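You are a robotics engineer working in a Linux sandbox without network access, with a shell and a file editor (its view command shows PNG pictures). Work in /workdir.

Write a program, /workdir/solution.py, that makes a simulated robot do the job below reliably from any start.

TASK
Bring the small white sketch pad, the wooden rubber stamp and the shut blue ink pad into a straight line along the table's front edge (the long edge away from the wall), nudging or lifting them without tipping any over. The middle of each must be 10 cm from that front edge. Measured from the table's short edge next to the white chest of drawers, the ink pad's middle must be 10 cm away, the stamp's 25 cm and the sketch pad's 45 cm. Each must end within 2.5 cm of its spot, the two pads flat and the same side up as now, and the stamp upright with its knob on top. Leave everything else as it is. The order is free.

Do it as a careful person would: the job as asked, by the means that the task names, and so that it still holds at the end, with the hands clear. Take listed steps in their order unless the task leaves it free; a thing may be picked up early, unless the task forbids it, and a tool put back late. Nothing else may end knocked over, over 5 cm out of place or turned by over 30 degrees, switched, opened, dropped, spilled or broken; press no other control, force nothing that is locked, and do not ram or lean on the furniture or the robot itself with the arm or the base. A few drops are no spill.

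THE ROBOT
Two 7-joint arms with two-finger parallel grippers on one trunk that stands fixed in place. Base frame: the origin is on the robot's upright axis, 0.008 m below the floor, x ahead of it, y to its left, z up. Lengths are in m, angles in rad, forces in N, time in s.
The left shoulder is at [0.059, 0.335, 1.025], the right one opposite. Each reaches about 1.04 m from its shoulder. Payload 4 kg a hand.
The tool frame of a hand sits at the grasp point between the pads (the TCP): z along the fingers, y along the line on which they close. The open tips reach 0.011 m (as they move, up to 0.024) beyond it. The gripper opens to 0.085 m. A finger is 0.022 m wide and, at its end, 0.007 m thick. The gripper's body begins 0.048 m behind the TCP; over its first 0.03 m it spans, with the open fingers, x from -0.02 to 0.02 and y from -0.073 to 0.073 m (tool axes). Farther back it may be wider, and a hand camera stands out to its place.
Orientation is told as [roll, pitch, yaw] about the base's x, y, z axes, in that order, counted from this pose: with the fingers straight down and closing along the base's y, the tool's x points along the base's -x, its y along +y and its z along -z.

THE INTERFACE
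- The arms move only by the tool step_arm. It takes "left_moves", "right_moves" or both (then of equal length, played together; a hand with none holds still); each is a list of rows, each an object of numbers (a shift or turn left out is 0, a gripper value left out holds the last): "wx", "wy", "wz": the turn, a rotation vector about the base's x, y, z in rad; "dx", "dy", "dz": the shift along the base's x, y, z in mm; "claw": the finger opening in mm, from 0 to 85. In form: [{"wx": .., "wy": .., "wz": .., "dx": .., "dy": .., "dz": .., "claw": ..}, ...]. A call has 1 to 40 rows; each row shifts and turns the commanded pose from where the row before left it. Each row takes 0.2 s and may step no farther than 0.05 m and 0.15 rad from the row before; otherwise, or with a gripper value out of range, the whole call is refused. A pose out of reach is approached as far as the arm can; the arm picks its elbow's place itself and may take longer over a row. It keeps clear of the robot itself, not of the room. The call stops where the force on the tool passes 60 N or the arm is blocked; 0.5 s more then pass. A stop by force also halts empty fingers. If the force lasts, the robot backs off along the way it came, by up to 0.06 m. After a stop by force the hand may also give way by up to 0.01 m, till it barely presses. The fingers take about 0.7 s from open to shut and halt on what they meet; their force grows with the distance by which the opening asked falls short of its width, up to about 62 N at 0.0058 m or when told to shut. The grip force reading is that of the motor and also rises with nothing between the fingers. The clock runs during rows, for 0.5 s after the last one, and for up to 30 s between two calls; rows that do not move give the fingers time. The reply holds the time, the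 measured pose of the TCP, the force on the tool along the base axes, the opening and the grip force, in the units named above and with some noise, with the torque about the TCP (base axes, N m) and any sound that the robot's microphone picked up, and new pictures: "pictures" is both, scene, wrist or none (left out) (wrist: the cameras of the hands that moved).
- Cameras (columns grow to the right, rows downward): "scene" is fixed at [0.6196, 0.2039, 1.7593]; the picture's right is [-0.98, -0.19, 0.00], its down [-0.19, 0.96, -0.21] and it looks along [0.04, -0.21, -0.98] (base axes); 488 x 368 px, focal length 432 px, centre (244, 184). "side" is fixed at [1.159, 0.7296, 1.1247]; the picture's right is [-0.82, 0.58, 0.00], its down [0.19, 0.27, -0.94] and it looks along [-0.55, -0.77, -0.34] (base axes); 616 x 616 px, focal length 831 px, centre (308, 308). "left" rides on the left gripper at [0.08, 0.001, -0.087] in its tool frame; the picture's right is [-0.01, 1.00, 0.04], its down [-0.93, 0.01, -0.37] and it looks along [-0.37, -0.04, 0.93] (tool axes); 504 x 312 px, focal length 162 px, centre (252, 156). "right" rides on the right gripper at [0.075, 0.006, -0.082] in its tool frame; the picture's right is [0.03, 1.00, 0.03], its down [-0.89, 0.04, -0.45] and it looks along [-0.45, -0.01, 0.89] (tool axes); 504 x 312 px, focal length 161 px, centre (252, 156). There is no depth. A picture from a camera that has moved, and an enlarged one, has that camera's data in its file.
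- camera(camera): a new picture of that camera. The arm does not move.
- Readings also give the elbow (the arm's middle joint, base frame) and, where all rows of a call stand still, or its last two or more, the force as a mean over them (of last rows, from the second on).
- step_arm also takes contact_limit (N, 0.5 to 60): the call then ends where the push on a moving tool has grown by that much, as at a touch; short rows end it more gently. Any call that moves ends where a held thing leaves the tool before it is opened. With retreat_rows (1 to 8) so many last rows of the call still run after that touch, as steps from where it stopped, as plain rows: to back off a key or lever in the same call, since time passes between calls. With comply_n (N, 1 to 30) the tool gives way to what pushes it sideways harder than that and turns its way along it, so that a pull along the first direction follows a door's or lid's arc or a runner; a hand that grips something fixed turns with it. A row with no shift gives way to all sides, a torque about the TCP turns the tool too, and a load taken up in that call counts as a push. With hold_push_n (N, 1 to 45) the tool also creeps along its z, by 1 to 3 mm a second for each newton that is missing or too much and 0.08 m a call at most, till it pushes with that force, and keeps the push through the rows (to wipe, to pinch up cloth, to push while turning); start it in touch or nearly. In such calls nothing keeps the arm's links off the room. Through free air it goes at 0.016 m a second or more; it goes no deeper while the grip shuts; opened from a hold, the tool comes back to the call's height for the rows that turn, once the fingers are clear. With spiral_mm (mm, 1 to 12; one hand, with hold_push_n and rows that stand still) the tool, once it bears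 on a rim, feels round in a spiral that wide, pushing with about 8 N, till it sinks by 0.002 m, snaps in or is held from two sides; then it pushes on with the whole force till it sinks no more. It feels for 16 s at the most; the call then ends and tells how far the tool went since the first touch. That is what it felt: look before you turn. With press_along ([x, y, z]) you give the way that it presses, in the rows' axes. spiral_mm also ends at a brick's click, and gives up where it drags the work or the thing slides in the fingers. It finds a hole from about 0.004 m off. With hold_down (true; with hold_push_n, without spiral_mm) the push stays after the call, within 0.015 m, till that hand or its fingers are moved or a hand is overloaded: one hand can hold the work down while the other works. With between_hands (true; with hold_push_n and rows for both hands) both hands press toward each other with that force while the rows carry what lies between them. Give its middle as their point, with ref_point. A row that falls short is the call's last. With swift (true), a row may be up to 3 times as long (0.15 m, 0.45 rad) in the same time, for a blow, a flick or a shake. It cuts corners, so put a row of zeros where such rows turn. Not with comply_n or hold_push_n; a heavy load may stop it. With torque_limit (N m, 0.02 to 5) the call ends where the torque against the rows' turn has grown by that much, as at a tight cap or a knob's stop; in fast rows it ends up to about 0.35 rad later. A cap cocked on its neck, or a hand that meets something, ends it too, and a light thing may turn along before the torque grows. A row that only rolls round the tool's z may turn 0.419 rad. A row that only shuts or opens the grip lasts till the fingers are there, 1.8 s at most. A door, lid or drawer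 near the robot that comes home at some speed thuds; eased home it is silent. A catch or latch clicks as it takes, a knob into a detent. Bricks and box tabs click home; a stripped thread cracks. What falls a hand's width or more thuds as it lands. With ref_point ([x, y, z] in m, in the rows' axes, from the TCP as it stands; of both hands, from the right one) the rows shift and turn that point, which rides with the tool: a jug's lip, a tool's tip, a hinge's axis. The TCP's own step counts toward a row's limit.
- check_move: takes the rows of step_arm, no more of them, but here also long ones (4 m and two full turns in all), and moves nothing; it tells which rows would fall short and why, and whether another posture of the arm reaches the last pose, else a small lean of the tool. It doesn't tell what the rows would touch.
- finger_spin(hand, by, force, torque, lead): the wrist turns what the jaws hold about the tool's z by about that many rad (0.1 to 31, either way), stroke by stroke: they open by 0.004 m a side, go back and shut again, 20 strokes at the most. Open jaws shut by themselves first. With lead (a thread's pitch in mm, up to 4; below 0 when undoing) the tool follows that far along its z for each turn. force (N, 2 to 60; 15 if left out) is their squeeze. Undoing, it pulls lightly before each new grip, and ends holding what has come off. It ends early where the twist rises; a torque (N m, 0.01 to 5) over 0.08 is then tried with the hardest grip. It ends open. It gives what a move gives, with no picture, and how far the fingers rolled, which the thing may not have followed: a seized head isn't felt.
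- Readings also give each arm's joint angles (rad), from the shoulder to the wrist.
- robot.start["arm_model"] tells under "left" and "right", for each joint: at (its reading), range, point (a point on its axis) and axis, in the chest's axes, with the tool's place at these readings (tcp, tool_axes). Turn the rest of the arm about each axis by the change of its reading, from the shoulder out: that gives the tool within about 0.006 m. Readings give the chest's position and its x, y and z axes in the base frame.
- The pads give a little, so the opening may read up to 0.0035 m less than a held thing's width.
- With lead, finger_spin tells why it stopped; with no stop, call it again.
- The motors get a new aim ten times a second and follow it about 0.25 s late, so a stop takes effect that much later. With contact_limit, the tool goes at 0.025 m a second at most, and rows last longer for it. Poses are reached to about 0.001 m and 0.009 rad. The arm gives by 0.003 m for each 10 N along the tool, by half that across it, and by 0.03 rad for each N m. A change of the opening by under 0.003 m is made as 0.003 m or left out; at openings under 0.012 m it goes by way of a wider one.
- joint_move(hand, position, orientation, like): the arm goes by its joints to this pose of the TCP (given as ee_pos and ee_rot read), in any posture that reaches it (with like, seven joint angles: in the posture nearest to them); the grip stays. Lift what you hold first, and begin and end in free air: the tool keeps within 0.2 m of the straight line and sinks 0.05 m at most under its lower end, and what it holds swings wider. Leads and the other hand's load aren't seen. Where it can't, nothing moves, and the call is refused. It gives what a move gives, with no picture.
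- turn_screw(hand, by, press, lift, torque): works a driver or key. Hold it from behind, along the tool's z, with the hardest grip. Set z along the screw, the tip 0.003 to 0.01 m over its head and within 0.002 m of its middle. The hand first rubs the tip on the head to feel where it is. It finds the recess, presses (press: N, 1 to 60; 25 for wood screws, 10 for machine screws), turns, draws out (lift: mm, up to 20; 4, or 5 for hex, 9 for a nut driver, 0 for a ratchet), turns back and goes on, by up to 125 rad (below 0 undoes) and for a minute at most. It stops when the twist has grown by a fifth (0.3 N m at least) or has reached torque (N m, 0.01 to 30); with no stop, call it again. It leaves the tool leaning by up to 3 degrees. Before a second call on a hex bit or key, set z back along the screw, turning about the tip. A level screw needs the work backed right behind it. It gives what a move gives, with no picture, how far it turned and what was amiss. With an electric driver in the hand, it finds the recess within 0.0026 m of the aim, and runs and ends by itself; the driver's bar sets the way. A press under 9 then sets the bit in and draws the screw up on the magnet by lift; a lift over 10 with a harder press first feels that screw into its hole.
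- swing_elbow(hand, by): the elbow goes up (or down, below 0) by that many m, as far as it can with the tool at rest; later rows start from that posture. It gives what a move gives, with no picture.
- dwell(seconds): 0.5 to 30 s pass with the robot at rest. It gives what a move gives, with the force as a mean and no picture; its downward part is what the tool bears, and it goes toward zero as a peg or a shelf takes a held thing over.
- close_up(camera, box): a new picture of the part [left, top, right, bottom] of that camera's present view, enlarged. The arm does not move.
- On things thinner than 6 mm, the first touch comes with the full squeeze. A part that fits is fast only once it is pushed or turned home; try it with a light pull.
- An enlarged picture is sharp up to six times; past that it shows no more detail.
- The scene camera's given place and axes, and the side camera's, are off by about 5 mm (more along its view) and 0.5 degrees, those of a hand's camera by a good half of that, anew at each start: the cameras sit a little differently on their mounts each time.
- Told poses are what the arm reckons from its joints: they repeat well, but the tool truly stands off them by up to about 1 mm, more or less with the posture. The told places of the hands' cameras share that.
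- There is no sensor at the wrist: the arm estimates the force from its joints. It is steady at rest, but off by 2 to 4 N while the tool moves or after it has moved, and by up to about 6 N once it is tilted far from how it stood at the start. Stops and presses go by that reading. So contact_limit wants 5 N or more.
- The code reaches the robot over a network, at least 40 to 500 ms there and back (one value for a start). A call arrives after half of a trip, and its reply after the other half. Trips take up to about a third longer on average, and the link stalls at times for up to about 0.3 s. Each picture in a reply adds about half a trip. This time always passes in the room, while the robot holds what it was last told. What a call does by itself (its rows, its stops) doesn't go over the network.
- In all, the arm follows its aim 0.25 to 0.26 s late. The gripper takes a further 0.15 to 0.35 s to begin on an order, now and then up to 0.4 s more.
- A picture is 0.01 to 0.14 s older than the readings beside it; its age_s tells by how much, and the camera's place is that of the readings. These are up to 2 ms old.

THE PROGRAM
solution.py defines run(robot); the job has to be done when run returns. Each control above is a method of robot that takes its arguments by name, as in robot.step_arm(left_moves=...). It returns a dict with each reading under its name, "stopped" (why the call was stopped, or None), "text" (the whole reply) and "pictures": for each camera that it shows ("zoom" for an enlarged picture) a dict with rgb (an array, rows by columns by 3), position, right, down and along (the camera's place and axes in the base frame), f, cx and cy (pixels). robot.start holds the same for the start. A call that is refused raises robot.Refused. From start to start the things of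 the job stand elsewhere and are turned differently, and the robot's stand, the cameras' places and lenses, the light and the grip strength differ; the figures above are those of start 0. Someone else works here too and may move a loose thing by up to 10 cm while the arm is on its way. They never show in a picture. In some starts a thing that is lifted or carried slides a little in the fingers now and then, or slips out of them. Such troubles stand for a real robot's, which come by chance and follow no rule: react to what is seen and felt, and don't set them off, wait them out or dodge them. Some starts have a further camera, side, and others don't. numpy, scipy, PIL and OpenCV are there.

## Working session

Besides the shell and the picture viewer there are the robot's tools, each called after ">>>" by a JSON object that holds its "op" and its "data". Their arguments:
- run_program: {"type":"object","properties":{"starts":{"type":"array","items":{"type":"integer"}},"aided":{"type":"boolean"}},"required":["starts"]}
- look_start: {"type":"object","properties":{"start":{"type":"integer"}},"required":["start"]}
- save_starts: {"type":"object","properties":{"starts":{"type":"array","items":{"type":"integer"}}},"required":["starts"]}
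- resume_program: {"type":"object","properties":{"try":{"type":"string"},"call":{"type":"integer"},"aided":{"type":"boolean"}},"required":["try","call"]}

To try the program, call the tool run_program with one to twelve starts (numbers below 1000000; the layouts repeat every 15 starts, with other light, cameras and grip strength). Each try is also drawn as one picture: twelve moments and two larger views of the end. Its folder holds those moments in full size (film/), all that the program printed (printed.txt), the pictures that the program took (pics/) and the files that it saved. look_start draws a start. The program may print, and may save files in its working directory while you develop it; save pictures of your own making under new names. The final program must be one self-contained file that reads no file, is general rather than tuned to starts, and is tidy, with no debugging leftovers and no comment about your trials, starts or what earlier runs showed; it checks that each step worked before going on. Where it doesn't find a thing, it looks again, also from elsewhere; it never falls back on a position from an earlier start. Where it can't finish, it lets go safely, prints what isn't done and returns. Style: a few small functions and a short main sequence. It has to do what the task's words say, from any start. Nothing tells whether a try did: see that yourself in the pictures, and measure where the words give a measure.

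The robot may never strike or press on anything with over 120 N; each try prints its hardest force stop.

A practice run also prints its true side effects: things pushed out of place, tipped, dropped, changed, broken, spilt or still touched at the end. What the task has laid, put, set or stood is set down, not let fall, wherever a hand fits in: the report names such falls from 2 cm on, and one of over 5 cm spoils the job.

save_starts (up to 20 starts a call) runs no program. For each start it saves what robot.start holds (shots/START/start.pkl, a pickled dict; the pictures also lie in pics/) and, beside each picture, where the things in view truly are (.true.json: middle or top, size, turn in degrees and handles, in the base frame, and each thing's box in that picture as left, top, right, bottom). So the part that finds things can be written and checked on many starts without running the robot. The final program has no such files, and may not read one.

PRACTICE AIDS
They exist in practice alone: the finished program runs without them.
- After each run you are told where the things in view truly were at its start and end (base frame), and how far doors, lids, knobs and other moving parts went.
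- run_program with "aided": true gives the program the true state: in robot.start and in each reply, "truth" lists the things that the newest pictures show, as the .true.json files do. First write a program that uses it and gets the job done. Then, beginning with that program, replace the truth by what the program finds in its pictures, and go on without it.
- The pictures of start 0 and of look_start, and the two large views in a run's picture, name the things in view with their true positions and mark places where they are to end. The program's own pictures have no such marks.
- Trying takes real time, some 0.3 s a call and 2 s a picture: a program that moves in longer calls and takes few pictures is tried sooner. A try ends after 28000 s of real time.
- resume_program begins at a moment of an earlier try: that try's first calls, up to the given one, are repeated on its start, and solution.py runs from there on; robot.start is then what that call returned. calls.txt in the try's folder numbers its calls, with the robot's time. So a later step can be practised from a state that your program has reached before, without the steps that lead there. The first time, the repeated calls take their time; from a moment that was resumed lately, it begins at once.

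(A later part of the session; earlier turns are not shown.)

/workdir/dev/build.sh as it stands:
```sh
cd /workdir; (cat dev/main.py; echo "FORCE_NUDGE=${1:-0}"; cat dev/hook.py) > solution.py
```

>>> {"op": "run_program", "data": {"starts": [135,137,138,142,145,147,148,149]}}

```text
start 135: the program ran to its end; ended at 252 s after 84 calls; force stops 0; side effects: none; picture: runs/017_start135/film.png
truly, at the start (base frame, m): sketch pad middle [0.936, 0.199, 0.775], turned -108.0 degrees; table front strip top [1.038, 0.369, 0.771], turned -133.0 degrees; rubber stamp middle [0.788, -0.074, 0.81], turned -163.0 degrees; ink pad middle [0.655, -0.205, 0.778], turned -103.0 degrees; ink pad lid middle [0.655, -0.205, 0.786], turned to -0.0 degrees (shut 0.0, open 178.0); graphite pencil middle [0.89, -0.185, 0.774], turned -49.0 degrees
truly, at the end (base frame, m): sketch pad middle [0.808, 0.162, 0.775], turned -108.0 degrees; table front strip top [1.038, 0.369, 0.771], turned -133.0 degrees; rubber stamp middle [0.673, 0.012, 0.81], turned -163.0 degrees; ink pad middle [0.571, -0.101, 0.778], turned -102.0 degrees; ink pad lid middle [0.571, -0.101, 0.786], turned to -0.0 degrees (shut 0.0, open 178.0)
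truly, parts that move: ink pad lid turns from 0 (shut) to 178 (open) degrees: -0 at the start, -0 to -0 on the way, -0 at the end; notebook cover turns from 0 (shut) to 182 (open) degrees: 181.6 at the start, 181.6 to 181.6 on the way, 181.6 at the end
fake31x1 sl:skex2 fake68x1 sl:inkx2 fake78x1 ca:rubx2 slipx1 ca:rubx1

start 137: the program ran to its end; ended at 273 s after 82 calls; force stops 0; side effects: none; picture: runs/017_start137/film.png
truly, at the start (base frame, m): sketch pad middle [0.794, 0.092, 0.776], turned -112.0 degrees; table front strip top [0.996, 0.36, 0.772], turned -137.0 degrees; rubber stamp middle [0.683, -0.1, 0.811], turned -167.0 degrees; ink pad middle [0.572, -0.176, 0.778], turned -107.0 degrees; ink pad lid middle [0.572, -0.176, 0.786], turned to -0.0 degrees (shut 0.0, open 178.0); ruler middle [0.782, -0.333, 0.773], turned -66.0 degrees; graphite pencil middle [0.806, -0.18, 0.775], turned -53.0 degrees
truly, at the end (base frame, m): sketch pad middle [0.755, 0.174, 0.776], turned -121.0 degrees; rubber stamp middle [0.607, 0.032, 0.811], turned -174.0 degrees; ink pad middle [0.494, -0.069, 0.778], turned -107.0 degrees; ink pad lid middle [0.494, -0.069, 0.786], turned to -0.0 degrees (shut 0.0, open 178.0); ruler middle [0.782, -0.333, 0.773], turned -66.0 degrees
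truly, parts that move: ink pad lid turns from 0 (shut) to 178 (open) degrees: -0 at the start, -0 to -0 on the way, -0 at the end
fake42x1 sl:skex2 fake63x1 sl:inkx2 fake29x1 ca:rubx2 slipx1 ca:rubx1

start 138: the program ran to its end; ended at 225 s after 80 calls; force stops 0; side effects: none; picture: runs/017_start138/film.png
truly, at the start (base frame, m): sketch pad middle [0.919, 0.134, 0.757], turned -112.0 degrees; table front strip top [1.052, 0.318, 0.753], turned -137.0 degrees; rubber stamp middle [0.761, -0.044, 0.792], turned -167.0 degrees; ink pad middle [0.626, -0.167, 0.759], turned -107.0 degrees; ink pad lid middle [0.626, -0.167, 0.768], turned to -0.0 degrees (shut 0.0, open 178.0); graphite pencil middle [0.863, -0.224, 0.756], turned -53.0 degrees
truly, at the end (base frame, m): sketch pad middle [0.803, 0.123, 0.757], turned -110.0 degrees; table front strip top [1.052, 0.318, 0.753], turned -137.0 degrees; rubber stamp middle [0.661, -0.014, 0.792], turned -174.0 degrees; ink pad middle [0.549, -0.115, 0.759], turned -107.0 degrees; ink pad lid middle [0.549, -0.115, 0.768], turned to -0.0 degrees (shut 0.0, open 178.0)
truly, parts that move: ink pad lid turns from 0 (shut) to 178 (open) degrees: -0 at the start, -0 to -0 on the way, -0 at the end
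fake100x1 sl:skex2 fake43x1 sl:inkx2 fake33x1 ca:rubx2 slipx1 ca:rubx1

start 142: the program ran to its end; ended at 349 s after 109 calls; force stops 0; side effects: none; picture: runs/017_start142/film.png
truly, at the start (base frame, m): sketch pad middle [0.883, 0.184, 0.756], turned -105.0 degrees; table front strip top [0.996, 0.396, 0.751], turned -130.0 degrees; rubber stamp middle [0.786, 0.005, 0.79], turned -160.0 degrees; ink pad middle [0.7, -0.115, 0.758], turned -100.0 degrees; ink pad lid middle [0.7, -0.115, 0.765], turned to -0.0 degrees (shut 0.0, open 178.0); graphite pencil middle [0.875, -0.155, 0.755], turned -46.0 degrees
truly, at the end (base frame, m): sketch pad middle [0.787, 0.183, 0.756], turned -80.0 degrees; rubber stamp middle [0.654, 0.028, 0.79], turned -161.0 degrees; ink pad middle [0.555, -0.086, 0.758], turned -100.0 degrees; ink pad lid middle [0.555, -0.086, 0.765], turned to -0.0 degrees (shut 0.0, open 178.0)
truly, parts that move: ink pad lid turns from 0 (shut) to 178 (open) degrees: -0 at the start, -0 to -0 on the way, -0 at the end; notebook cover turns from 0 (shut) to 182 (open) degrees: 181.6 at the start, 181.6 to 181.6 on the way, 181.6 at the end
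fake45x1 sl:skex2 nu:skex4 fake85x1 sl:inkx2 fake50x1 ca:rubx2 slipx1 ca:rubx1

start 145: the program ran to its end; ended at 294 s after 106 calls; force stops 0; side effects: none; picture: runs/017_start145/film.png
truly, at the start (base frame, m): sketch pad middle [0.864, 0.254, 0.743], turned -108.0 degrees; table front strip top [0.934, 0.39, 0.738], turned -133.0 degrees; rubber stamp middle [0.679, 0.006, 0.777], turned -163.0 degrees; ink pad middle [0.607, -0.096, 0.745], turned -103.0 degrees; ink pad lid middle [0.607, -0.096, 0.752], turned to -0.0 degrees (shut 0.0, open 178.0); graphite pencil middle [0.788, -0.145, 0.742], turned -49.0 degrees; ruler middle [0.793, -0.345, 0.74], turned -25.0 degrees
truly, at the end (base frame, m): sketch pad middle [0.725, 0.2, 0.743], turned -99.0 degrees; table front strip top [0.934, 0.39, 0.738], turned -133.0 degrees; rubber stamp middle [0.591, 0.053, 0.777], turned -169.0 degrees; ink pad middle [0.487, -0.062, 0.745], turned -92.0 degrees; ink pad lid middle [0.487, -0.062, 0.752], turned to -0.0 degrees (shut 0.0, open 178.0)
truly, parts that move: ink pad lid turns from 0 (shut) to 178 (open) degrees: -0 at the start, -0 to -0 on the way, -0 at the end; notebook cover turns from 0 (shut) to 182 (open) degrees: 181.6 at the start, 181.6 to 181.6 on the way, 181.6 at the end
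fake61x1 sl:skex2 fake81x1 sl:inkx2 nu:inkx4 fake62x1 ca:rubx2 slipx1 ca:rubx1

start 147: the program ran to its end; ended at 233 s after 80 calls; force stops 0; side effects: none; picture: runs/017_start147/film.png
truly, at the start (base frame, m): sketch pad middle [0.799, 0.068, 0.746], turned -109.0 degrees; table front strip top [1.022, 0.335, 0.742], turned -134.0 degrees; rubber stamp middle [0.747, -0.091, 0.78], turned -164.0 degrees; ink pad middle [0.621, -0.2, 0.748], turned -104.0 degrees; ink pad lid middle [0.621, -0.2, 0.756], turned to -0.0 degrees (shut 0.0, open 178.0); ruler middle [0.826, -0.365, 0.743], turned -52.0 degrees; graphite pencil middle [0.86, -0.205, 0.745], turned -50.0 degrees
truly, at the end (base frame, m): sketch pad middle [0.795, 0.133, 0.746], turned -117.0 degrees; rubber stamp middle [0.656, -0.003, 0.78], turned -171.0 degrees; ink pad middle [0.551, -0.111, 0.748], turned -103.0 degrees; ink pad lid middle [0.551, -0.111, 0.756], turned to -0.0 degrees (shut 0.0, open 178.0)
truly, parts that move: ink pad lid turns from 0 (shut) to 178 (open) degrees: -0 at the start, -0 to -0 on the way, -0 at the end
fake46x1 sl:skex2 fake35x1 sl:inkx2 fake44x1 ca:rubx2 slipx1 ca:rubx1

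start 148: the program ran to its end; ended at 242 s after 79 calls; force stops 0; side effects: none; picture: runs/017_start148/film.png
truly, at the start (base frame, m): sketch pad middle [0.83, 0.097, 0.763], turned -108.0 degrees; table front strip top [0.995, 0.389, 0.758], turned -133.0 degrees; rubber stamp middle [0.728, -0.035, 0.797], turned -163.0 degrees; ink pad middle [0.653, -0.122, 0.765], turned -103.0 degrees; ink pad lid middle [0.653, -0.122, 0.773], turned to -0.0 degrees (shut 0.0, open 178.0); ruler middle [0.798, -0.307, 0.76], turned -20.0 degrees; graphite pencil middle [0.845, -0.154, 0.762], turned -49.0 degrees
truly, at the end (base frame, m): sketch pad middle [0.776, 0.192, 0.763], turned -116.0 degrees; table front strip top [0.995, 0.389, 0.758], turned -133.0 degrees; rubber stamp middle [0.639, 0.044, 0.797], turned -167.0 degrees; ink pad middle [0.533, -0.069, 0.765], turned -103.0 degrees; ink pad lid middle [0.533, -0.069, 0.773], turned to -0.0 degrees (shut 0.0, open 178.0)
truly, parts that move: ink pad lid turns from 0 (shut) to 178 (open) degrees: -0 at the start, -0 to -0 on the way, -0 at the end
fake32x1 sl:skex2 fake56x1 noticed:rubx1 fake28x1 sl:inkx2 ca:rubx1 slipx1 ca:rubx1

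start 149: the program ran to its end; ended at 371 s after 122 calls; force stops 0; side effects: none; picture: runs/017_start149/film.png
truly, at the start (base frame, m): sketch pad middle [0.948, 0.146, 0.745], turned -115.0 degrees; table front strip top [1.04, 0.286, 0.74], turned -140.0 degrees; rubber stamp middle [0.831, -0.031, 0.779], turned -170.0 degrees; ink pad middle [0.62, -0.191, 0.747], turned -110.0 degrees; ink pad lid middle [0.62, -0.191, 0.754], turned to -0.0 degrees (shut 0.0, open 178.0); graphite pencil middle [0.827, -0.226, 0.744], turned -56.0 degrees
truly, at the end (base frame, m): sketch pad middle [0.811, 0.123, 0.745], turned -108.0 degrees; table front strip top [1.04, 0.286, 0.74], turned -140.0 degrees; rubber stamp middle [0.657, -0.007, 0.779], turned -180.0 degrees; ink pad middle [0.539, -0.106, 0.747], turned -110.0 degrees; ink pad lid middle [0.539, -0.106, 0.755], turned to -0.0 degrees (shut 0.0, open 178.0)
truly, parts that move: ink pad lid turns from 0 (shut) to 178 (open) degrees: -0 at the start, -0 to -0 on the way, -0 at the end; notebook cover turns from 0 (shut) to 182 (open) degrees: 181.6 at the start, 181.6 to 181.6 on the way, 181.6 at the end
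fake33x1 sl:skex2 nu:skex5 fake30x1 sl:inkx2 fake88x1 ca:rubx2 slipx1 ca:rubx1 nu:skex1
```

```bash
cd /workdir && sh dev/build.sh 4 && grep -n "^FORCE" solution.py
```

```text
614:FORCE_NUDGE=4
```

>>> {"op": "run_program", "data": {"starts": [150,151,152,153,154,155,157,158,159,161,162,163]}}

```text
start 150: the program ran to its end; ended at 684 s after 225 calls; force stops 0; side effects: none; picture: runs/018_start150/film.png
truly, at the start (base frame, m): sketch pad middle [0.936, 0.199, 0.775], turned -108.0 degrees; table front strip top [1.038, 0.369, 0.771], turned -133.0 degrees; rubber stamp middle [0.788, -0.074, 0.81], turned -163.0 degrees; ink pad middle [0.655, -0.205, 0.778], turned -103.0 degrees; ink pad lid middle [0.655, -0.205, 0.786], turned to -0.0 degrees (shut 0.0, open 178.0)
truly, at the end (base frame, m): sketch pad middle [1.034, 0.15, 0.775], turned -85.0 degrees; table front strip top [1.038, 0.369, 0.771], turned -133.0 degrees; rubber stamp middle [0.675, 0.011, 0.81], turned -161.0 degrees; ink pad middle [0.571, -0.098, 0.778], turned -102.0 degrees; ink pad lid middle [0.571, -0.098, 0.786], turned to -0.0 degrees (shut 0.0, open 178.0)
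truly, parts that move: ink pad lid turns from 0 (shut) to 178 (open) degrees: -0 at the start, -0 to -0 on the way, -0 at the end; notebook cover turns from 0 (shut) to 182 (open) degrees: 181.6 at the start, 181.6 to 181.6 on the way, 181.6 at the end
Not done: the sketch pad is not known to be on its spot.
sl:skex1 nu:skex2 sl:inkx1 ca:rubx1 |[[65, 21], [11, 16], [23, 16]]|x1 sl:skex1 nu:skex1 sl:inkx1 noticed:rubx1 nu:skex1 ca:rubx1 sl:skex15

start 151: the program ran to its end; ended at 267 s after 96 calls; force stops 0; side effects: none; picture: runs/018_start151/film.png
truly, at the start (base frame, m): sketch pad middle [0.806, 0.15, 0.755], turned -108.0 degrees; table front strip top [0.973, 0.392, 0.75], turned -133.0 degrees; rubber stamp middle [0.688, -0.014, 0.789], turned -163.0 degrees; ink pad middle [0.559, -0.16, 0.757], turned -103.0 degrees; ink pad lid middle [0.559, -0.16, 0.764], turned to -0.0 degrees (shut 0.0, open 178.0); graphite pencil middle [0.826, -0.152, 0.754], turned -49.0 degrees; ruler middle [0.825, -0.308, 0.752], turned -16.0 degrees
truly, at the end (base frame, m): sketch pad middle [0.758, 0.191, 0.755], turned -108.0 degrees; table front strip top [0.973, 0.392, 0.75], turned -133.0 degrees; rubber stamp middle [0.618, 0.042, 0.789], turned -162.0 degrees; ink pad middle [0.517, -0.068, 0.757], turned -103.0 degrees; ink pad lid middle [0.517, -0.068, 0.764], turned to -0.0 degrees (shut 0.0, open 178.0)
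truly, parts that move: ink pad lid turns from 0 (shut) to 178 (open) degrees: -0 at the start, -0 to -0 on the way, -0 at the end
sl:skex1 sl:inkx1 ca:rubx1 |[[41, 8], [5, 9], [33, 25]]|x1 noticed:rubx1 sl:skex1 sl:inkx1 ca:rubx1

start 152: the program ran to its end; ended at 245 s after 86 calls; force stops 0; side effects: none; picture: runs/018_start152/film.png
truly, at the start (base frame, m): sketch pad middle [0.794, 0.092, 0.776], turned -112.0 degrees; table front strip top [0.996, 0.36, 0.772], turned -137.0 degrees; rubber stamp middle [0.683, -0.1, 0.811], turned -167.0 degrees; ink pad middle [0.572, -0.176, 0.778], turned -107.0 degrees; ink pad lid middle [0.572, -0.176, 0.786], turned to -0.0 degrees (shut 0.0, open 178.0); graphite pencil middle [0.806, -0.18, 0.775], turned -53.0 degrees; ruler middle [0.782, -0.333, 0.773], turned -66.0 degrees
truly, at the end (base frame, m): sketch pad middle [0.749, 0.172, 0.776], turned -112.0 degrees; table front strip top [0.996, 0.36, 0.772], turned -137.0 degrees; rubber stamp middle [0.603, 0.032, 0.811], turned -167.0 degrees; ink pad middle [0.493, -0.072, 0.778], turned -107.0 degrees; ink pad lid middle [0.493, -0.072, 0.786], turned to -0.0 degrees (shut 0.0, open 178.0); ruler middle [0.782, -0.333, 0.773], turned -66.0 degrees
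truly, parts that move: ink pad lid turns from 0 (shut) to 178 (open) degrees: -0 at the start, -0 to -0 on the way, -0 at the end
sl:skex1 sl:inkx1 ca:rubx1 |[[45, 9], [6, 15], [31, 26]]|x1 noticed:rubx1 sl:inkx1 ca:rubx1

start 153: the program ran to its end; ended at 1001 s after 339 calls; force stops 0; side effects: pen red was pushed out of place; picture: runs/018_start153/film.png
truly, at the start (base frame, m): sketch pad middle [0.919, 0.134, 0.757], turned -112.0 degrees; table front strip top [1.052, 0.318, 0.753], turned -137.0 degrees; rubber stamp middle [0.761, -0.044, 0.792], turned -167.0 degrees; ink pad middle [0.626, -0.167, 0.759], turned -107.0 degrees; ink pad lid middle [0.626, -0.167, 0.768], turned to -0.0 degrees (shut 0.0, open 178.0); graphite pencil middle [0.863, -0.224, 0.756], turned -53.0 degrees
truly, at the end (base frame, m): sketch pad middle [0.931, 0.099, 0.757], turned -105.0 degrees; table front strip top [1.052, 0.318, 0.753], turned -137.0 degrees; rubber stamp middle [0.761, -0.044, 0.792], turned -167.0 degrees; ink pad middle [0.612, -0.079, 0.759], turned -101.0 degrees; ink pad lid middle [0.612, -0.079, 0.768], turned to -0.0 degrees (shut 0.0, open 178.0)
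truly, parts that move: ink pad lid turns from 0 (shut) to 178 (open) degrees: -0 at the start, -0 to -0 on the way, -0 at the end; notebook cover turns from 0 (shut) to 182 (open) degrees: 181.6 at the start, 181.6 to 181.6 on the way, 181.6 at the end
Not done: the sketch pad is not known to be on its spot.
Not done: the ink pad is not known to be on its spot.
Not done: the rubber stamp is not known to be on its spot.
sl:skex1 nu:skex2 sl:inkx1 nu:inkx4 |[[63, 17], [17, 11], [30, 19]]|x1 sl:skex1 nu:skex38

start 154: the program ran to its end; ended at 272 s after 93 calls; force stops 0; side effects: none; picture: runs/018_start154/film.png
truly, at the start (base frame, m): sketch pad middle [0.72, 0.131, 0.751], turned -108.0 degrees; table front strip top [0.939, 0.407, 0.747], turned -133.0 degrees; rubber stamp middle [0.635, -0.039, 0.786], turned -163.0 degrees; ink pad middle [0.531, -0.156, 0.753], turned -103.0 degrees; ink pad lid middle [0.531, -0.156, 0.761], turned to -0.0 degrees (shut 0.0, open 178.0); ruler middle [0.744, -0.28, 0.748], turned -73.0 degrees; graphite pencil middle [0.795, -0.138, 0.75], turned -49.0 degrees
truly, at the end (base frame, m): sketch pad middle [0.723, 0.206, 0.751], turned -119.0 degrees; table front strip top [0.939, 0.407, 0.747], turned -133.0 degrees; rubber stamp middle [0.586, 0.063, 0.786], turned -163.0 degrees; ink pad middle [0.486, -0.054, 0.753], turned -103.0 degrees; ink pad lid middle [0.486, -0.054, 0.761], turned to -0.0 degrees (shut 0.0, open 178.0); ruler middle [0.744, -0.28, 0.748], turned -73.0 degrees
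truly, parts that move: ink pad lid turns from 0 (shut) to 178 (open) degrees: -0 at the start, -0 to -0 on the way, -0 at the end
sl:skex1 sl:inkx1 ca:rubx1 |[[43, 7], [7, 11], [28, 26]]|x1 sl:skex1 sl:inkx1 ca:rubx1

start 155: the program ran to its end; ended at 453 s after 150 calls; force stops 0; side effects: none; picture: runs/018_start155/film.png
truly, at the start (base frame, m): sketch pad middle [0.77, 0.156, 0.766], turned -107.0 degrees; table front strip top [0.957, 0.423, 0.762], turned -132.0 degrees; rubber stamp middle [0.714, 0.012, 0.801], turned -162.0 degrees; ink pad middle [0.547, -0.156, 0.769], turned -102.0 degrees; ink pad lid middle [0.547, -0.156, 0.777], turned to -0.0 degrees (shut 0.0, open 178.0); graphite pencil middle [0.813, -0.131, 0.765], turned -48.0 degrees; ruler middle [0.822, -0.328, 0.763], turned -72.0 degrees
truly, at the end (base frame, m): sketch pad middle [0.737, 0.205, 0.766], turned -93.0 degrees; rubber stamp middle [0.594, 0.061, 0.801], turned -163.0 degrees; ink pad middle [0.49, -0.049, 0.769], turned -102.0 degrees; ink pad lid middle [0.49, -0.049, 0.777], turned to -0.0 degrees (shut 0.0, open 178.0)
truly, parts that move: ink pad lid turns from 0 (shut) to 178 (open) degrees: -0 at the start, -0 to -0 on the way, -0 at the end; notebook cover turns from 0 (shut) to 182 (open) degrees: 181.6 at the start, 181.6 to 181.6 on the way, 181.6 at the end
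sl:skex1 nu:skex4 sl:inkx1 ca:rubx1 |[[52, 19], [15, 22], [38, 24]]|x1 sl:skex1 nu:skex3 noticed:rubx1 nu:skex1 sl:inkx1 ca:rubx1

start 157: the program ran to its end; ended at 290 s after 101 calls; force stops 0; side effects: none; picture: runs/018_start157/film.png
truly, at the start (base frame, m): sketch pad middle [0.883, 0.184, 0.756], turned -105.0 degrees; table front strip top [0.996, 0.396, 0.751], turned -130.0 degrees; rubber stamp middle [0.786, 0.005, 0.79], turned -160.0 degrees; ink pad middle [0.7, -0.115, 0.758], turned -100.0 degrees; ink pad lid middle [0.7, -0.115, 0.765], turned to -0.0 degrees (shut 0.0, open 178.0); ruler middle [0.864, -0.311, 0.753], turned -34.0 degrees; graphite pencil middle [0.875, -0.155, 0.755], turned -46.0 degrees
truly, at the end (base frame, m): sketch pad middle [0.782, 0.185, 0.756], turned -106.0 degrees; rubber stamp middle [0.655, 0.029, 0.79], turned -159.0 degrees; ink pad middle [0.56, -0.086, 0.758], turned -100.0 degrees; ink pad lid middle [0.56, -0.086, 0.765], turned to -0.0 degrees (shut 0.0, open 178.0)
truly, parts that move: ink pad lid turns from 0 (shut) to 178 (open) degrees: -0 at the start, -0 to -0 on the way, -0 at the end; notebook cover turns from 0 (shut) to 182 (open) degrees: 181.6 at the start, 181.6 to 181.6 on the way, 181.6 at the end
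sl:skex1 sl:inkx1 ca:rubx1 |[[59, 19], [9, 18], [24, 21]]|x1 sl:skex1 noticed:rubx1 sl:inkx1 ca:rubx1

start 158: the program ran to its end; ended at 432 s after 133 calls; force stops 0; side effects: none; picture: runs/018_start158/film.png
truly, at the start (base frame, m): sketch pad middle [0.825, 0.05, 0.749], turned -115.0 degrees; table front strip top [1.022, 0.273, 0.745], turned -140.0 degrees; rubber stamp middle [0.719, -0.07, 0.784], turned -170.0 degrees; ink pad middle [0.6, -0.194, 0.752], turned -110.0 degrees; ink pad lid middle [0.6, -0.194, 0.76], turned to -0.0 degrees (shut 0.0, open 178.0); ruler middle [0.783, -0.434, 0.746], turned -23.0 degrees; graphite pencil middle [0.807, -0.247, 0.748], turned -56.0 degrees
truly, at the end (base frame, m): sketch pad middle [0.779, 0.098, 0.749], turned -109.0 degrees; table front strip top [1.022, 0.273, 0.745], turned -140.0 degrees; rubber stamp middle [0.625, -0.031, 0.784], turned -171.0 degrees; ink pad middle [0.509, -0.126, 0.752], turned -110.0 degrees; ink pad lid middle [0.509, -0.126, 0.76], turned to -0.0 degrees (shut 0.0, open 178.0)
truly, parts that move: ink pad lid turns from 0 (shut) to 178 (open) degrees: -0 at the start, -0 to -0 on the way, -0 at the end; notebook cover turns from 0 (shut) to 182 (open) degrees: 181.6 at the start, 181.6 to 181.6 on the way, 181.6 at the end
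sl:skex1 nu:skex3 sl:inkx1 ca:rubx1 |[[55, 17], [5, 17], [37, 16]]|x1 sl:skex1 nu:skex3 sl:inkx1 ca:rubx1

start 159: the program ran to its end; ended at 301 s after 103 calls; force stops 0; side effects: none; picture: runs/018_start159/film.png
truly, at the start (base frame, m): sketch pad middle [0.885, 0.277, 0.757], turned -103.0 degrees; table front strip top [0.965, 0.449, 0.753], turned -128.0 degrees; rubber stamp middle [0.762, 0.024, 0.792], turned -158.0 degrees; ink pad middle [0.683, -0.071, 0.759], turned -98.0 degrees; ink pad lid middle [0.683, -0.071, 0.767], turned to -0.0 degrees (shut 0.0, open 178.0); ruler middle [0.81, -0.292, 0.754], turned -25.0 degrees; graphite pencil middle [0.864, -0.105, 0.757], turned -44.0 degrees
truly, at the end (base frame, m): sketch pad middle [0.761, 0.23, 0.757], turned -101.0 degrees; table front strip top [0.965, 0.449, 0.753], turned -128.0 degrees; rubber stamp middle [0.643, 0.071, 0.792], turned -160.0 degrees; ink pad middle [0.548, -0.046, 0.759], turned -97.0 degrees; ink pad lid middle [0.548, -0.046, 0.767], turned to -0.0 degrees (shut 0.0, open 178.0)
truly, parts that move: ink pad lid turns from 0 (shut) to 178 (open) degrees: -0 at the start, -0 to -0 on the way, -0 at the end; notebook cover turns from 0 (shut) to 182 (open) degrees: 181.6 at the start, 181.6 to 181.6 on the way, 181.6 at the end
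sl:skex1 sl:inkx1 ca:rubx1 |[[64, 20], [9, 16], [21, 18]]|x1 sl:skex1 sl:inkx1 noticed:rubx1 ca:rubx1

start 161: the program ran to its end; ended at 364 s after 117 calls; force stops 0; side effects: none; picture: runs/018_start161/film.png
truly, at the start (base frame, m): sketch pad middle [0.788, 0.07, 0.773], turned -109.0 degrees; table front strip top [1.008, 0.36, 0.768], turned -134.0 degrees; rubber stamp middle [0.715, -0.045, 0.808], turned -164.0 degrees; ink pad middle [0.634, -0.158, 0.775], turned -104.0 degrees; ink pad lid middle [0.634, -0.158, 0.784], turned to -0.0 degrees (shut 0.0, open 178.0); ruler middle [0.759, -0.375, 0.77], turned -41.0 degrees; graphite pencil middle [0.845, -0.19, 0.772], turned -50.0 degrees
truly, at the end (base frame, m): sketch pad middle [0.77, 0.158, 0.773], turned -136.0 degrees; rubber stamp middle [0.63, 0.012, 0.808], turned -163.0 degrees; ink pad middle [0.524, -0.098, 0.775], turned -104.0 degrees; ink pad lid middle [0.524, -0.098, 0.784], turned to -0.0 degrees (shut 0.0, open 178.0); ruler middle [0.759, -0.375, 0.77], turned -41.0 degrees
truly, parts that move: ink pad lid turns from 0 (shut) to 178 (open) degrees: -0 at the start, -0 to -0 on the way, -0 at the end
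sl:skex2 sl:inkx1 sl:skex1 ca:rubx1 |[[41, 7], [13, 12], [35, 20]]|x1 sl:skex1 sl:inkx1 ca:rubx1

start 162: the program ran to its end; ended at 385 s after 131 calls; force stops 0; side effects: none; picture: runs/018_start162/film.png
truly, at the start (base frame, m): sketch pad middle [0.799, 0.068, 0.746], turned -109.0 degrees; table front strip top [1.022, 0.335, 0.742], turned -134.0 degrees; rubber stamp middle [0.747, -0.091, 0.78], turned -164.0 degrees; ink pad middle [0.621, -0.2, 0.748], turned -104.0 degrees; ink pad lid middle [0.621, -0.2, 0.756], turned to -0.0 degrees (shut 0.0, open 178.0); ruler middle [0.826, -0.365, 0.743], turned -52.0 degrees; graphite pencil middle [0.86, -0.205, 0.745], turned -50.0 degrees
truly, at the end (base frame, m): sketch pad middle [0.803, 0.14, 0.746], turned -109.0 degrees; rubber stamp middle [0.659, -0.002, 0.78], turned -163.0 degrees; ink pad middle [0.554, -0.112, 0.748], turned -104.0 degrees; ink pad lid middle [0.554, -0.112, 0.756], turned to -0.0 degrees (shut 0.0, open 178.0)
truly, parts that move: ink pad lid turns from 0 (shut) to 178 (open) degrees: -0 at the start, -0 to -0 on the way, -0 at the end; notebook cover turns from 0 (shut) to 182 (open) degrees: 181.6 at the start, 181.6 to 181.6 on the way, 181.6 at the end
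sl:skex1 nu:skex2 sl:inkx1 ca:rubx1 |[[49, 12], [7, 12], [16, 19]]|x1 sl:skex1 nu:skex4 noticed:rubx1 sl:inkx1 ca:rubx1

start 163: the program ran to its end; ended at 246 s after 83 calls; force stops 0; side effects: none; picture: runs/018_start163/film.png
truly, at the start (base frame, m): sketch pad middle [0.83, 0.097, 0.763], turned -108.0 degrees; table front strip top [0.995, 0.389, 0.758], turned -133.0 degrees; rubber stamp middle [0.728, -0.035, 0.797], turned -163.0 degrees; ink pad middle [0.653, -0.122, 0.765], turned -103.0 degrees; ink pad lid middle [0.653, -0.122, 0.773], turned to -0.0 degrees (shut 0.0, open 178.0); ruler middle [0.798, -0.307, 0.76], turned -20.0 degrees; graphite pencil middle [0.845, -0.154, 0.762], turned -49.0 degrees
truly, at the end (base frame, m): sketch pad middle [0.774, 0.186, 0.763], turned -114.0 degrees; rubber stamp middle [0.639, 0.04, 0.797], turned -163.0 degrees; ink pad middle [0.532, -0.069, 0.765], turned -103.0 degrees; ink pad lid middle [0.532, -0.069, 0.773], turned to -0.0 degrees (shut 0.0, open 178.0)
truly, parts that move: ink pad lid turns from 0 (shut) to 178 (open) degrees: -0 at the start, -0 to -0 on the way, -0 at the end
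sl:skex1 ca:rubx1 |[[44, 11], [14, 23], [35, 24]]|x1 noticed:rubx1 sl:skex1 sl:inkx1 ca:rubx1
```

```bash
cd /workdir && sed -n '/FAKE set-up/,$p' runs/018_start153/out.txt | grep -v notice | cut -c1-170 | head -75; sed -n '/FAKE set-up/,$p' runs/018_start153/out.txt | grep -E "NUDGE|search sketch" | cut -c1-100 | paste - - | tail -36
```

```text
FAKE set-up done
   t=223.6 r [-129 -236  137] tip [ 0.4349 -0.334   1.0292] lean 0.30 F [-0.2, 2.4, -1.8] w 0.0848 
   t=227.5 l [ 449 -196 -148] tip [0.8878 0.1382 0.8816] lean 0.50 F [1.1, -1.6, -1.4] w 0.0853 
   search sketch pad sc 0.77 at [0.989 0.198] yaw -8 size [152. 109.]
   t=230.4 l [14 70 -1] tip [0.9018 0.2086 0.8807] lean 0.50 F [0.7, 0.3, 0.7] w 0.0853 
   search sketch pad sc 0.75 at [0.988 0.198] yaw -8 size [152. 109.]
SLIDE sketch pad [-0.179 -0.074]
   t=236.3 l [ 80 -10 -30] tip [0.9882 0.1976 0.8529] lean 0.76 F [-0.3, -0.5, 0.6] w 0.0 
   track sketch pad sc 0.53 at [0.987 0.198] yaw -8 size [152. 109.]
   t=240.7 l [  0   0 -83] tip [0.9881 0.198  0.7694] lean 0.76 F [0.6, 0.1, -2.7] w 0.0 
   t=242.7 l [  0   0 -20] tip [0.9887 0.1982 0.7617] lean 0.76 F [2.0, -0.1, 0.9] w 0.0 stopped in row 7 (left hand): the force on the tool changed by as much as was ask
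   t=244.2 l [ 0  0 -5] tip [0.9891 0.1979 0.7616] lean 0.77 F [1.8, 1.0, 3.0] w 0.0 
   track sketch pad sc 0.50 at [0.988 0.199] yaw -8 size [152. 109.]
   t=246.1 l [-22  -9   0] tip [0.9683 0.1895 0.7616] lean 0.77 F [2.6, 1.6, 1.7] w 0.0 
   track sketch pad sc 0.53 at [0.989 0.199] yaw -8 size [152. 109.]
   t=248.0 l [ 0  0 91] tip [0.9659 0.1889 0.8485] lean 0.76 F [0.9, 0.1, -1.3] w 0.0 
   t=249.7 l [-57  19  34] tip [0.9027 0.208  0.8806] lean 0.50 F [0.6, -1.5, 0.1] w 0.0848 
   search sketch pad sc 0.73 at [0.988 0.197] yaw -8 size [152. 109.]
NUDGE sketch pad [-0.02  -0.057]
   t=255.4 l [104  66 -30] tip [1.0148 0.2743 0.8517] lean 0.85 F [-0.1, -0.7, -1.5] w 0.0 
   t=259.5 l [  0   0 -77] tip [1.0156 0.2736 0.7747] lean 0.85 F [1.1, -2.2, -0.9] w 0.0 
   t=262.4 l [  0   0 -20] tip [1.0154 0.2738 0.7547] lean 0.85 F [1.1, -0.4, -1.9] w 0.0 
   t=266.3 l [-26 -74   0] tip [0.9893 0.1994 0.7553] lean 0.85 F [2.1, 0.2, -3.5] w 0.0 
   t=267.1 l [3 8 0] tip [0.9922 0.2072 0.7557] lean 0.85 F [-0.2, -0.1, -1.8] w 0.0 
   t=268.9 l [ 0  0 97] tip [0.992  0.208  0.8516] lean 0.85 F [0.4, -1.6, -0.3] w 0.0 
   t=270.7 l [-91 -54  31] tip [0.8925 0.1542 0.8818] lean 0.50 F [-0.9, -2.0, -2.0] w 0.0853 
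   search sketch pad sc 0.75 at [0.976 0.142] yaw -8 size [152. 107.]
NUDGE sketch pad [-0.02  -0.057]
   t=276.2 l [103  64 -31] tip [1.0033 0.2172 0.8519] lean 0.82 F [1.1, -2.3, 0.1] w 0.0 
   t=280.2 l [  0   0 -77] tip [1.0038 0.2173 0.7754] lean 0.82 F [2.5, -0.3, 0.1] w 0.0 
   t=283.1 l [  0   0 -21] tip [1.0037 0.217  0.7544] lean 0.82 F [0.6, 0.2, -1.2] w 0.0 
   t=287.1 l [-26 -74   0] tip [0.9782 0.1433 0.7552] lean 0.82 F [0.5, 1.5, 0.2] w 0.0 
   t=288.7 l [3 8 0] tip [0.9805 0.1509 0.7554] lean 0.82 F [-0.4, -1.4, -0.5] w 0.0 
   t=290.4 l [ 0  0 97] tip [0.9801 0.1509 0.8514] lean 0.82 F [1.3, 0.1, -1.5] w 0.0 
   t=292.1 l [-92 -48  31] tip [0.8804 0.1038 0.881 ] lean 0.51 F [-0.5, -0.3, -1.8] w 0.0848 
   search sketch pad sc 0.73 at [0.964 0.087] yaw -9 size [152. 107.]
NUDGE sketch pad [-0.001  0.03 ]
   t=297.9 l [ 80 -94 -31] tip [0.9696 0.0062 0.8533] lean 0.90 F [1.1, -0.7, -1.5] w 0.0 
   t=301.9 l [  0   0 -79] tip [0.9695 0.006  0.7745] lean 0.90 F [1.0, -0.5, -1.5] w 0.0 
   t=304.8 l [  0   0 -20] tip [0.9699 0.0062 0.7554] lean 0.90 F [1.8, -0.4, -1.4] w 0.0 
   t=307.5 l [-2 48  0] tip [0.9676 0.0516 0.7575] lean 0.90 F [1.1, -2.5, 0.3] w 0.0 
   t=308.5 l [ 0 -8  0] tip [0.9674 0.0466 0.7541] lean 0.90 F [-0.4, 0.7, -1.6] w 0.0 
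   t=310.2 l [ 0  0 98] tip [0.9671 0.046  0.853 ] lean 0.90 F [1.8, 0.6, -3.0] w 0.0 
   t=312.8 l [-71  82  31] tip [0.888  0.1322 0.881 ] lean 0.50 F [-0.1, -0.8, 0.0] w 0.0848 
   search sketch pad sc 0.76 at [0.968 0.113] yaw -9 size [152. 109.]
NUDGE sketch pad [-0.01  -0.028]
   t=318.5 l [101  58 -30] tip [0.9964 0.1897 0.852 ] lean 0.80 F [1.4, -0.9, -1.9] w 0.0 
   t=322.4 l [  0   0 -77] tip [0.9962 0.189  0.7748] lean 0.80 F [-0.3, -1.3, 0.8] w 0.0 
   t=325.3 l [  0   0 -20] tip [0.9963 0.189  0.7553] lean 0.80 F [0.0, 0.0, -1.9] w 0.0 
   t=328.0 l [-17 -45   0] tip [0.9794 0.1439 0.7564] lean 0.80 F [1.1, 0.9, -0.7] w 0.0 
   t=328.9 l [3 8 0] tip [0.9817 0.1513 0.7555] lean 0.80 F [-0.4, -1.4, -1.1] w 0.0 
   t=330.6 l [ 0  0 97] tip [0.9814 0.1517 0.8524] lean 0.80 F [0.0, -0.5, -2.3] w 0.0 
   t=332.2 l [-94 -49  30] tip [0.8802 0.1029 0.882 ] lean 0.51 F [1.2, -1.1, -1.1] w 0.0853 
   search sketch pad sc 0.75 at [0.962 0.088] yaw -10 size [152. 109.]
NUDGE sketch pad [-0.001  0.03 ]
   t=337.5 l [ 76 -93 -32] tip [0.9654 0.0072 0.8517] lean 0.87 F [0.9, -0.8, -1.3] w 0.0 
   t=341.5 l [  0   0 -77] tip [0.9656 0.0072 0.7743] lean 0.87 F [-0.5, -0.2, -0.2] w 0.0 
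   t=344.4 l [  0   0 -20] tip [0.9656 0.0073 0.7548] lean 0.87 F [0.0, -1.7, -1.2] w 0.0 
   t=347.0 l [-1 48  0] tip [0.9643 0.0543 0.7567] lean 0.87 F [-0.8, -2.2, 0.1] w 0.0 
   t=348.6 l [ 0 -8  0] tip [0.9648 0.046  0.7562] lean 0.87 F [-0.5, -0.2, -0.9] w 0.0 
   t=351.1 l [ 0  0 96] tip [0.964  0.0465 0.8512] lean 0.87 F [1.2, -1.0, -0.9] w 0.0 
   t=352.8 l [-68  83  32] tip [0.8875 0.1334 0.8818] lean 0.50 F [0.2, -2.3, -1.9] w 0.0853 
   search sketch pad sc 0.72 at [0.964 0.116] yaw -10 size [152. 107.]
NUDGE sketch pad [-0.011 -0.028]
   t=358.1 l [ 98  58 -31] tip [0.9943 0.1909 0.8522] lean 0.80 F [1.4, -1.5, 0.2] w 0.0 
   t=362.2 l [  0   0 -78] tip [0.9946 0.1898 0.7743] lean 0.80 F [0.5, -0.8, -0.2] w 0.0 
   t=364.9 l [  0   0 -20] tip [0.9939 0.1902 0.7527] lean 0.80 F [-0.4, -0.2, -0.4] w 0.0 
   t=367.6 l [-17 -45   0] tip [0.9774 0.1455 0.7554] lean 0.80 F [0.3, 1.3, -0.4] w 0.0 
   t=368.6 l [3 7 0] tip [0.9793 0.1525 0.7533] lean 0.80 F [0.9, 0.0, -0.4] w 0.0 
   t=370.4 l [ 0  0 99] tip [0.9792 0.153  0.8527] lean 0.80 F [0.5, -1.8, -2.2] w 0.0 
   t=372.2 l [-91 -49  30] tip [0.8806 0.1046 0.8816] lean 0.50 F [0.8, -0.6, -0.5] w 0.0853 
   search sketch pad sc 0.76 at [0.958 0.089] yaw -11 size [152. 109.]
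NUDGE sketch pad [-0.     0.016]
   t=377.5 l [ 71 -93 -31] tip [0.9597 0.008  0.8522] lean 0.85 F [1.8, 0.0, -0.1] w 0.0 
   t=381.5 l [  0   0 -78] tip [0.9602 0.0077 0.7738] lean 0.85 F [-0.7, 0.6, -1.4] w 0.0 
   search sketch pad sc 0.76 at [0.968 0.113] yaw -9 size [152. 109.]	NUDGE sketch pad [-0.01  -0.028]
   search sketch pad sc 0.75 at [0.962 0.088] yaw -10 size [152. 109.]	NUDGE sketch pad [-0.001  0.03 ]
   search sketch pad sc 0.72 at [0.964 0.116] yaw -10 size [152. 107.]	NUDGE sketch pad [-0.011 -0.028]
   search sketch pad sc 0.76 at [0.958 0.089] yaw -11 size [152. 109.]	NUDGE sketch pad [-0.     0.016]
   search sketch pad sc 0.69 at [0.96  0.104] yaw -10 size [152. 109.]	NUDGE sketch pad [-0.006 -0.015]
   search sketch pad sc 0.76 at [0.957 0.092] yaw -11 size [152. 109.]	NUDGE sketch pad [-0.     0.016]
   search sketch pad sc 0.71 at [0.96  0.107] yaw -11 size [152. 109.]	NUDGE sketch pad [-0.011 -0.028]
   search sketch pad sc 0.76 at [0.954 0.082] yaw -12 size [152. 109.]	NUDGE sketch pad [0.   0.03]
   search sketch pad sc 0.74 at [0.958 0.108] yaw -11 size [152. 109.]	NUDGE sketch pad [-0.011 -0.028]
   search sketch pad sc 0.72 at [0.95  0.084] yaw -13 size [152. 109.]	NUDGE sketch pad [0.    0.016]
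   search sketch pad sc 0.75 at [0.953 0.098] yaw -13 size [152. 107.]	NUDGE sketch pad [-0.007 -0.015]
   search sketch pad sc 0.74 at [0.949 0.084] yaw -14 size [152. 109.]	NUDGE sketch pad [0.001 0.016]
   search sketch pad sc 0.73 at [0.951 0.098] yaw -13 size [152. 109.]	NUDGE sketch pad [-0.007 -0.015]
   search sketch pad sc 0.72 at [0.948 0.086] yaw -14 size [152. 109.]	NUDGE sketch pad [0.001 0.016]
   search sketch pad sc 0.75 at [0.951 0.101] yaw -14 size [152. 109.]	NUDGE sketch pad [-0.013 -0.027]
   search sketch pad sc 0.75 at [0.941 0.075] yaw -15 size [150. 107.]	NUDGE sketch pad [0.002 0.03 ]
   search sketch pad sc 0.74 at [0.948 0.103] yaw -15 size [152. 107.]	NUDGE sketch pad [-0.013 -0.027]
   search sketch pad sc 0.71 at [0.939 0.078] yaw -16 size [152. 109.]	NUDGE sketch pad [0.001 0.016]
   search sketch pad sc 0.76 at [0.943 0.094] yaw -15 size [152. 109.]	NUDGE sketch pad [-0.007 -0.014]
   search sketch pad sc 0.75 at [0.938 0.081] yaw -16 size [152. 109.]	NUDGE sketch pad [0.001 0.016]
   search sketch pad sc 0.72 at [0.942 0.096] yaw -15 size [152. 109.]	NUDGE sketch pad [-0.007 -0.014]
   search sketch pad sc 0.71 at [0.937 0.084] yaw -16 size [152. 107.]	NUDGE sketch pad [0.001 0.016]
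   search sketch pad sc 0.77 at [0.941 0.1  ] yaw -15 size [152. 109.]	NUDGE sketch pad [-0.058  0.016]
   search sketch pad sc 0.74 at [0.94  0.099] yaw -15 size [152. 107.]	NUDGE sketch pad [-0.06   0.004]
   search sketch pad sc 0.75 at [0.941 0.1  ] yaw -15 size [152. 109.]	NUDGE sketch pad [-0.054  0.027]
   search sketch pad sc 0.74 at [0.941 0.1  ] yaw -15 size [152. 109.]	NUDGE sketch pad [-0.013 -0.027]
   search sketch pad sc 0.74 at [0.933 0.075] yaw -16 size [152. 109.]	NUDGE sketch pad [-0.053  0.027]
   search sketch pad sc 0.72 at [0.932 0.075] yaw -16 size [152. 109.]	NUDGE sketch pad [-0.053  0.027]
   search sketch pad sc 0.72 at [0.932 0.075] yaw -16 size [152. 107.]	NUDGE sketch pad [0.002 0.03 ]
   search sketch pad sc 0.73 at [0.939 0.103] yaw -16 size [152. 109.]	NUDGE sketch pad [-0.014 -0.027]
   search sketch pad sc 0.75 at [0.931 0.079] yaw -16 size [152. 109.]	NUDGE sketch pad [0.001 0.016]
   search sketch pad sc 0.77 at [0.934 0.093] yaw -16 size [152. 109.]	NUDGE sketch pad [-0.007 -0.014]
   search sketch pad sc 0.74 at [0.93  0.081] yaw -16 size [152. 107.]	NUDGE sketch pad [0.001 0.016]
   search sketch pad sc 0.75 at [0.933 0.097] yaw -15 size [152. 107.]	NUDGE sketch pad [-0.007 -0.014]
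   search sketch pad sc 0.75 at [0.929 0.085] yaw -16 size [152. 109.]	NUDGE sketch pad [0.001 0.016]
   search sketch pad sc 0.73 at [0.932 0.1  ] yaw -15 size [152. 109.]	
```

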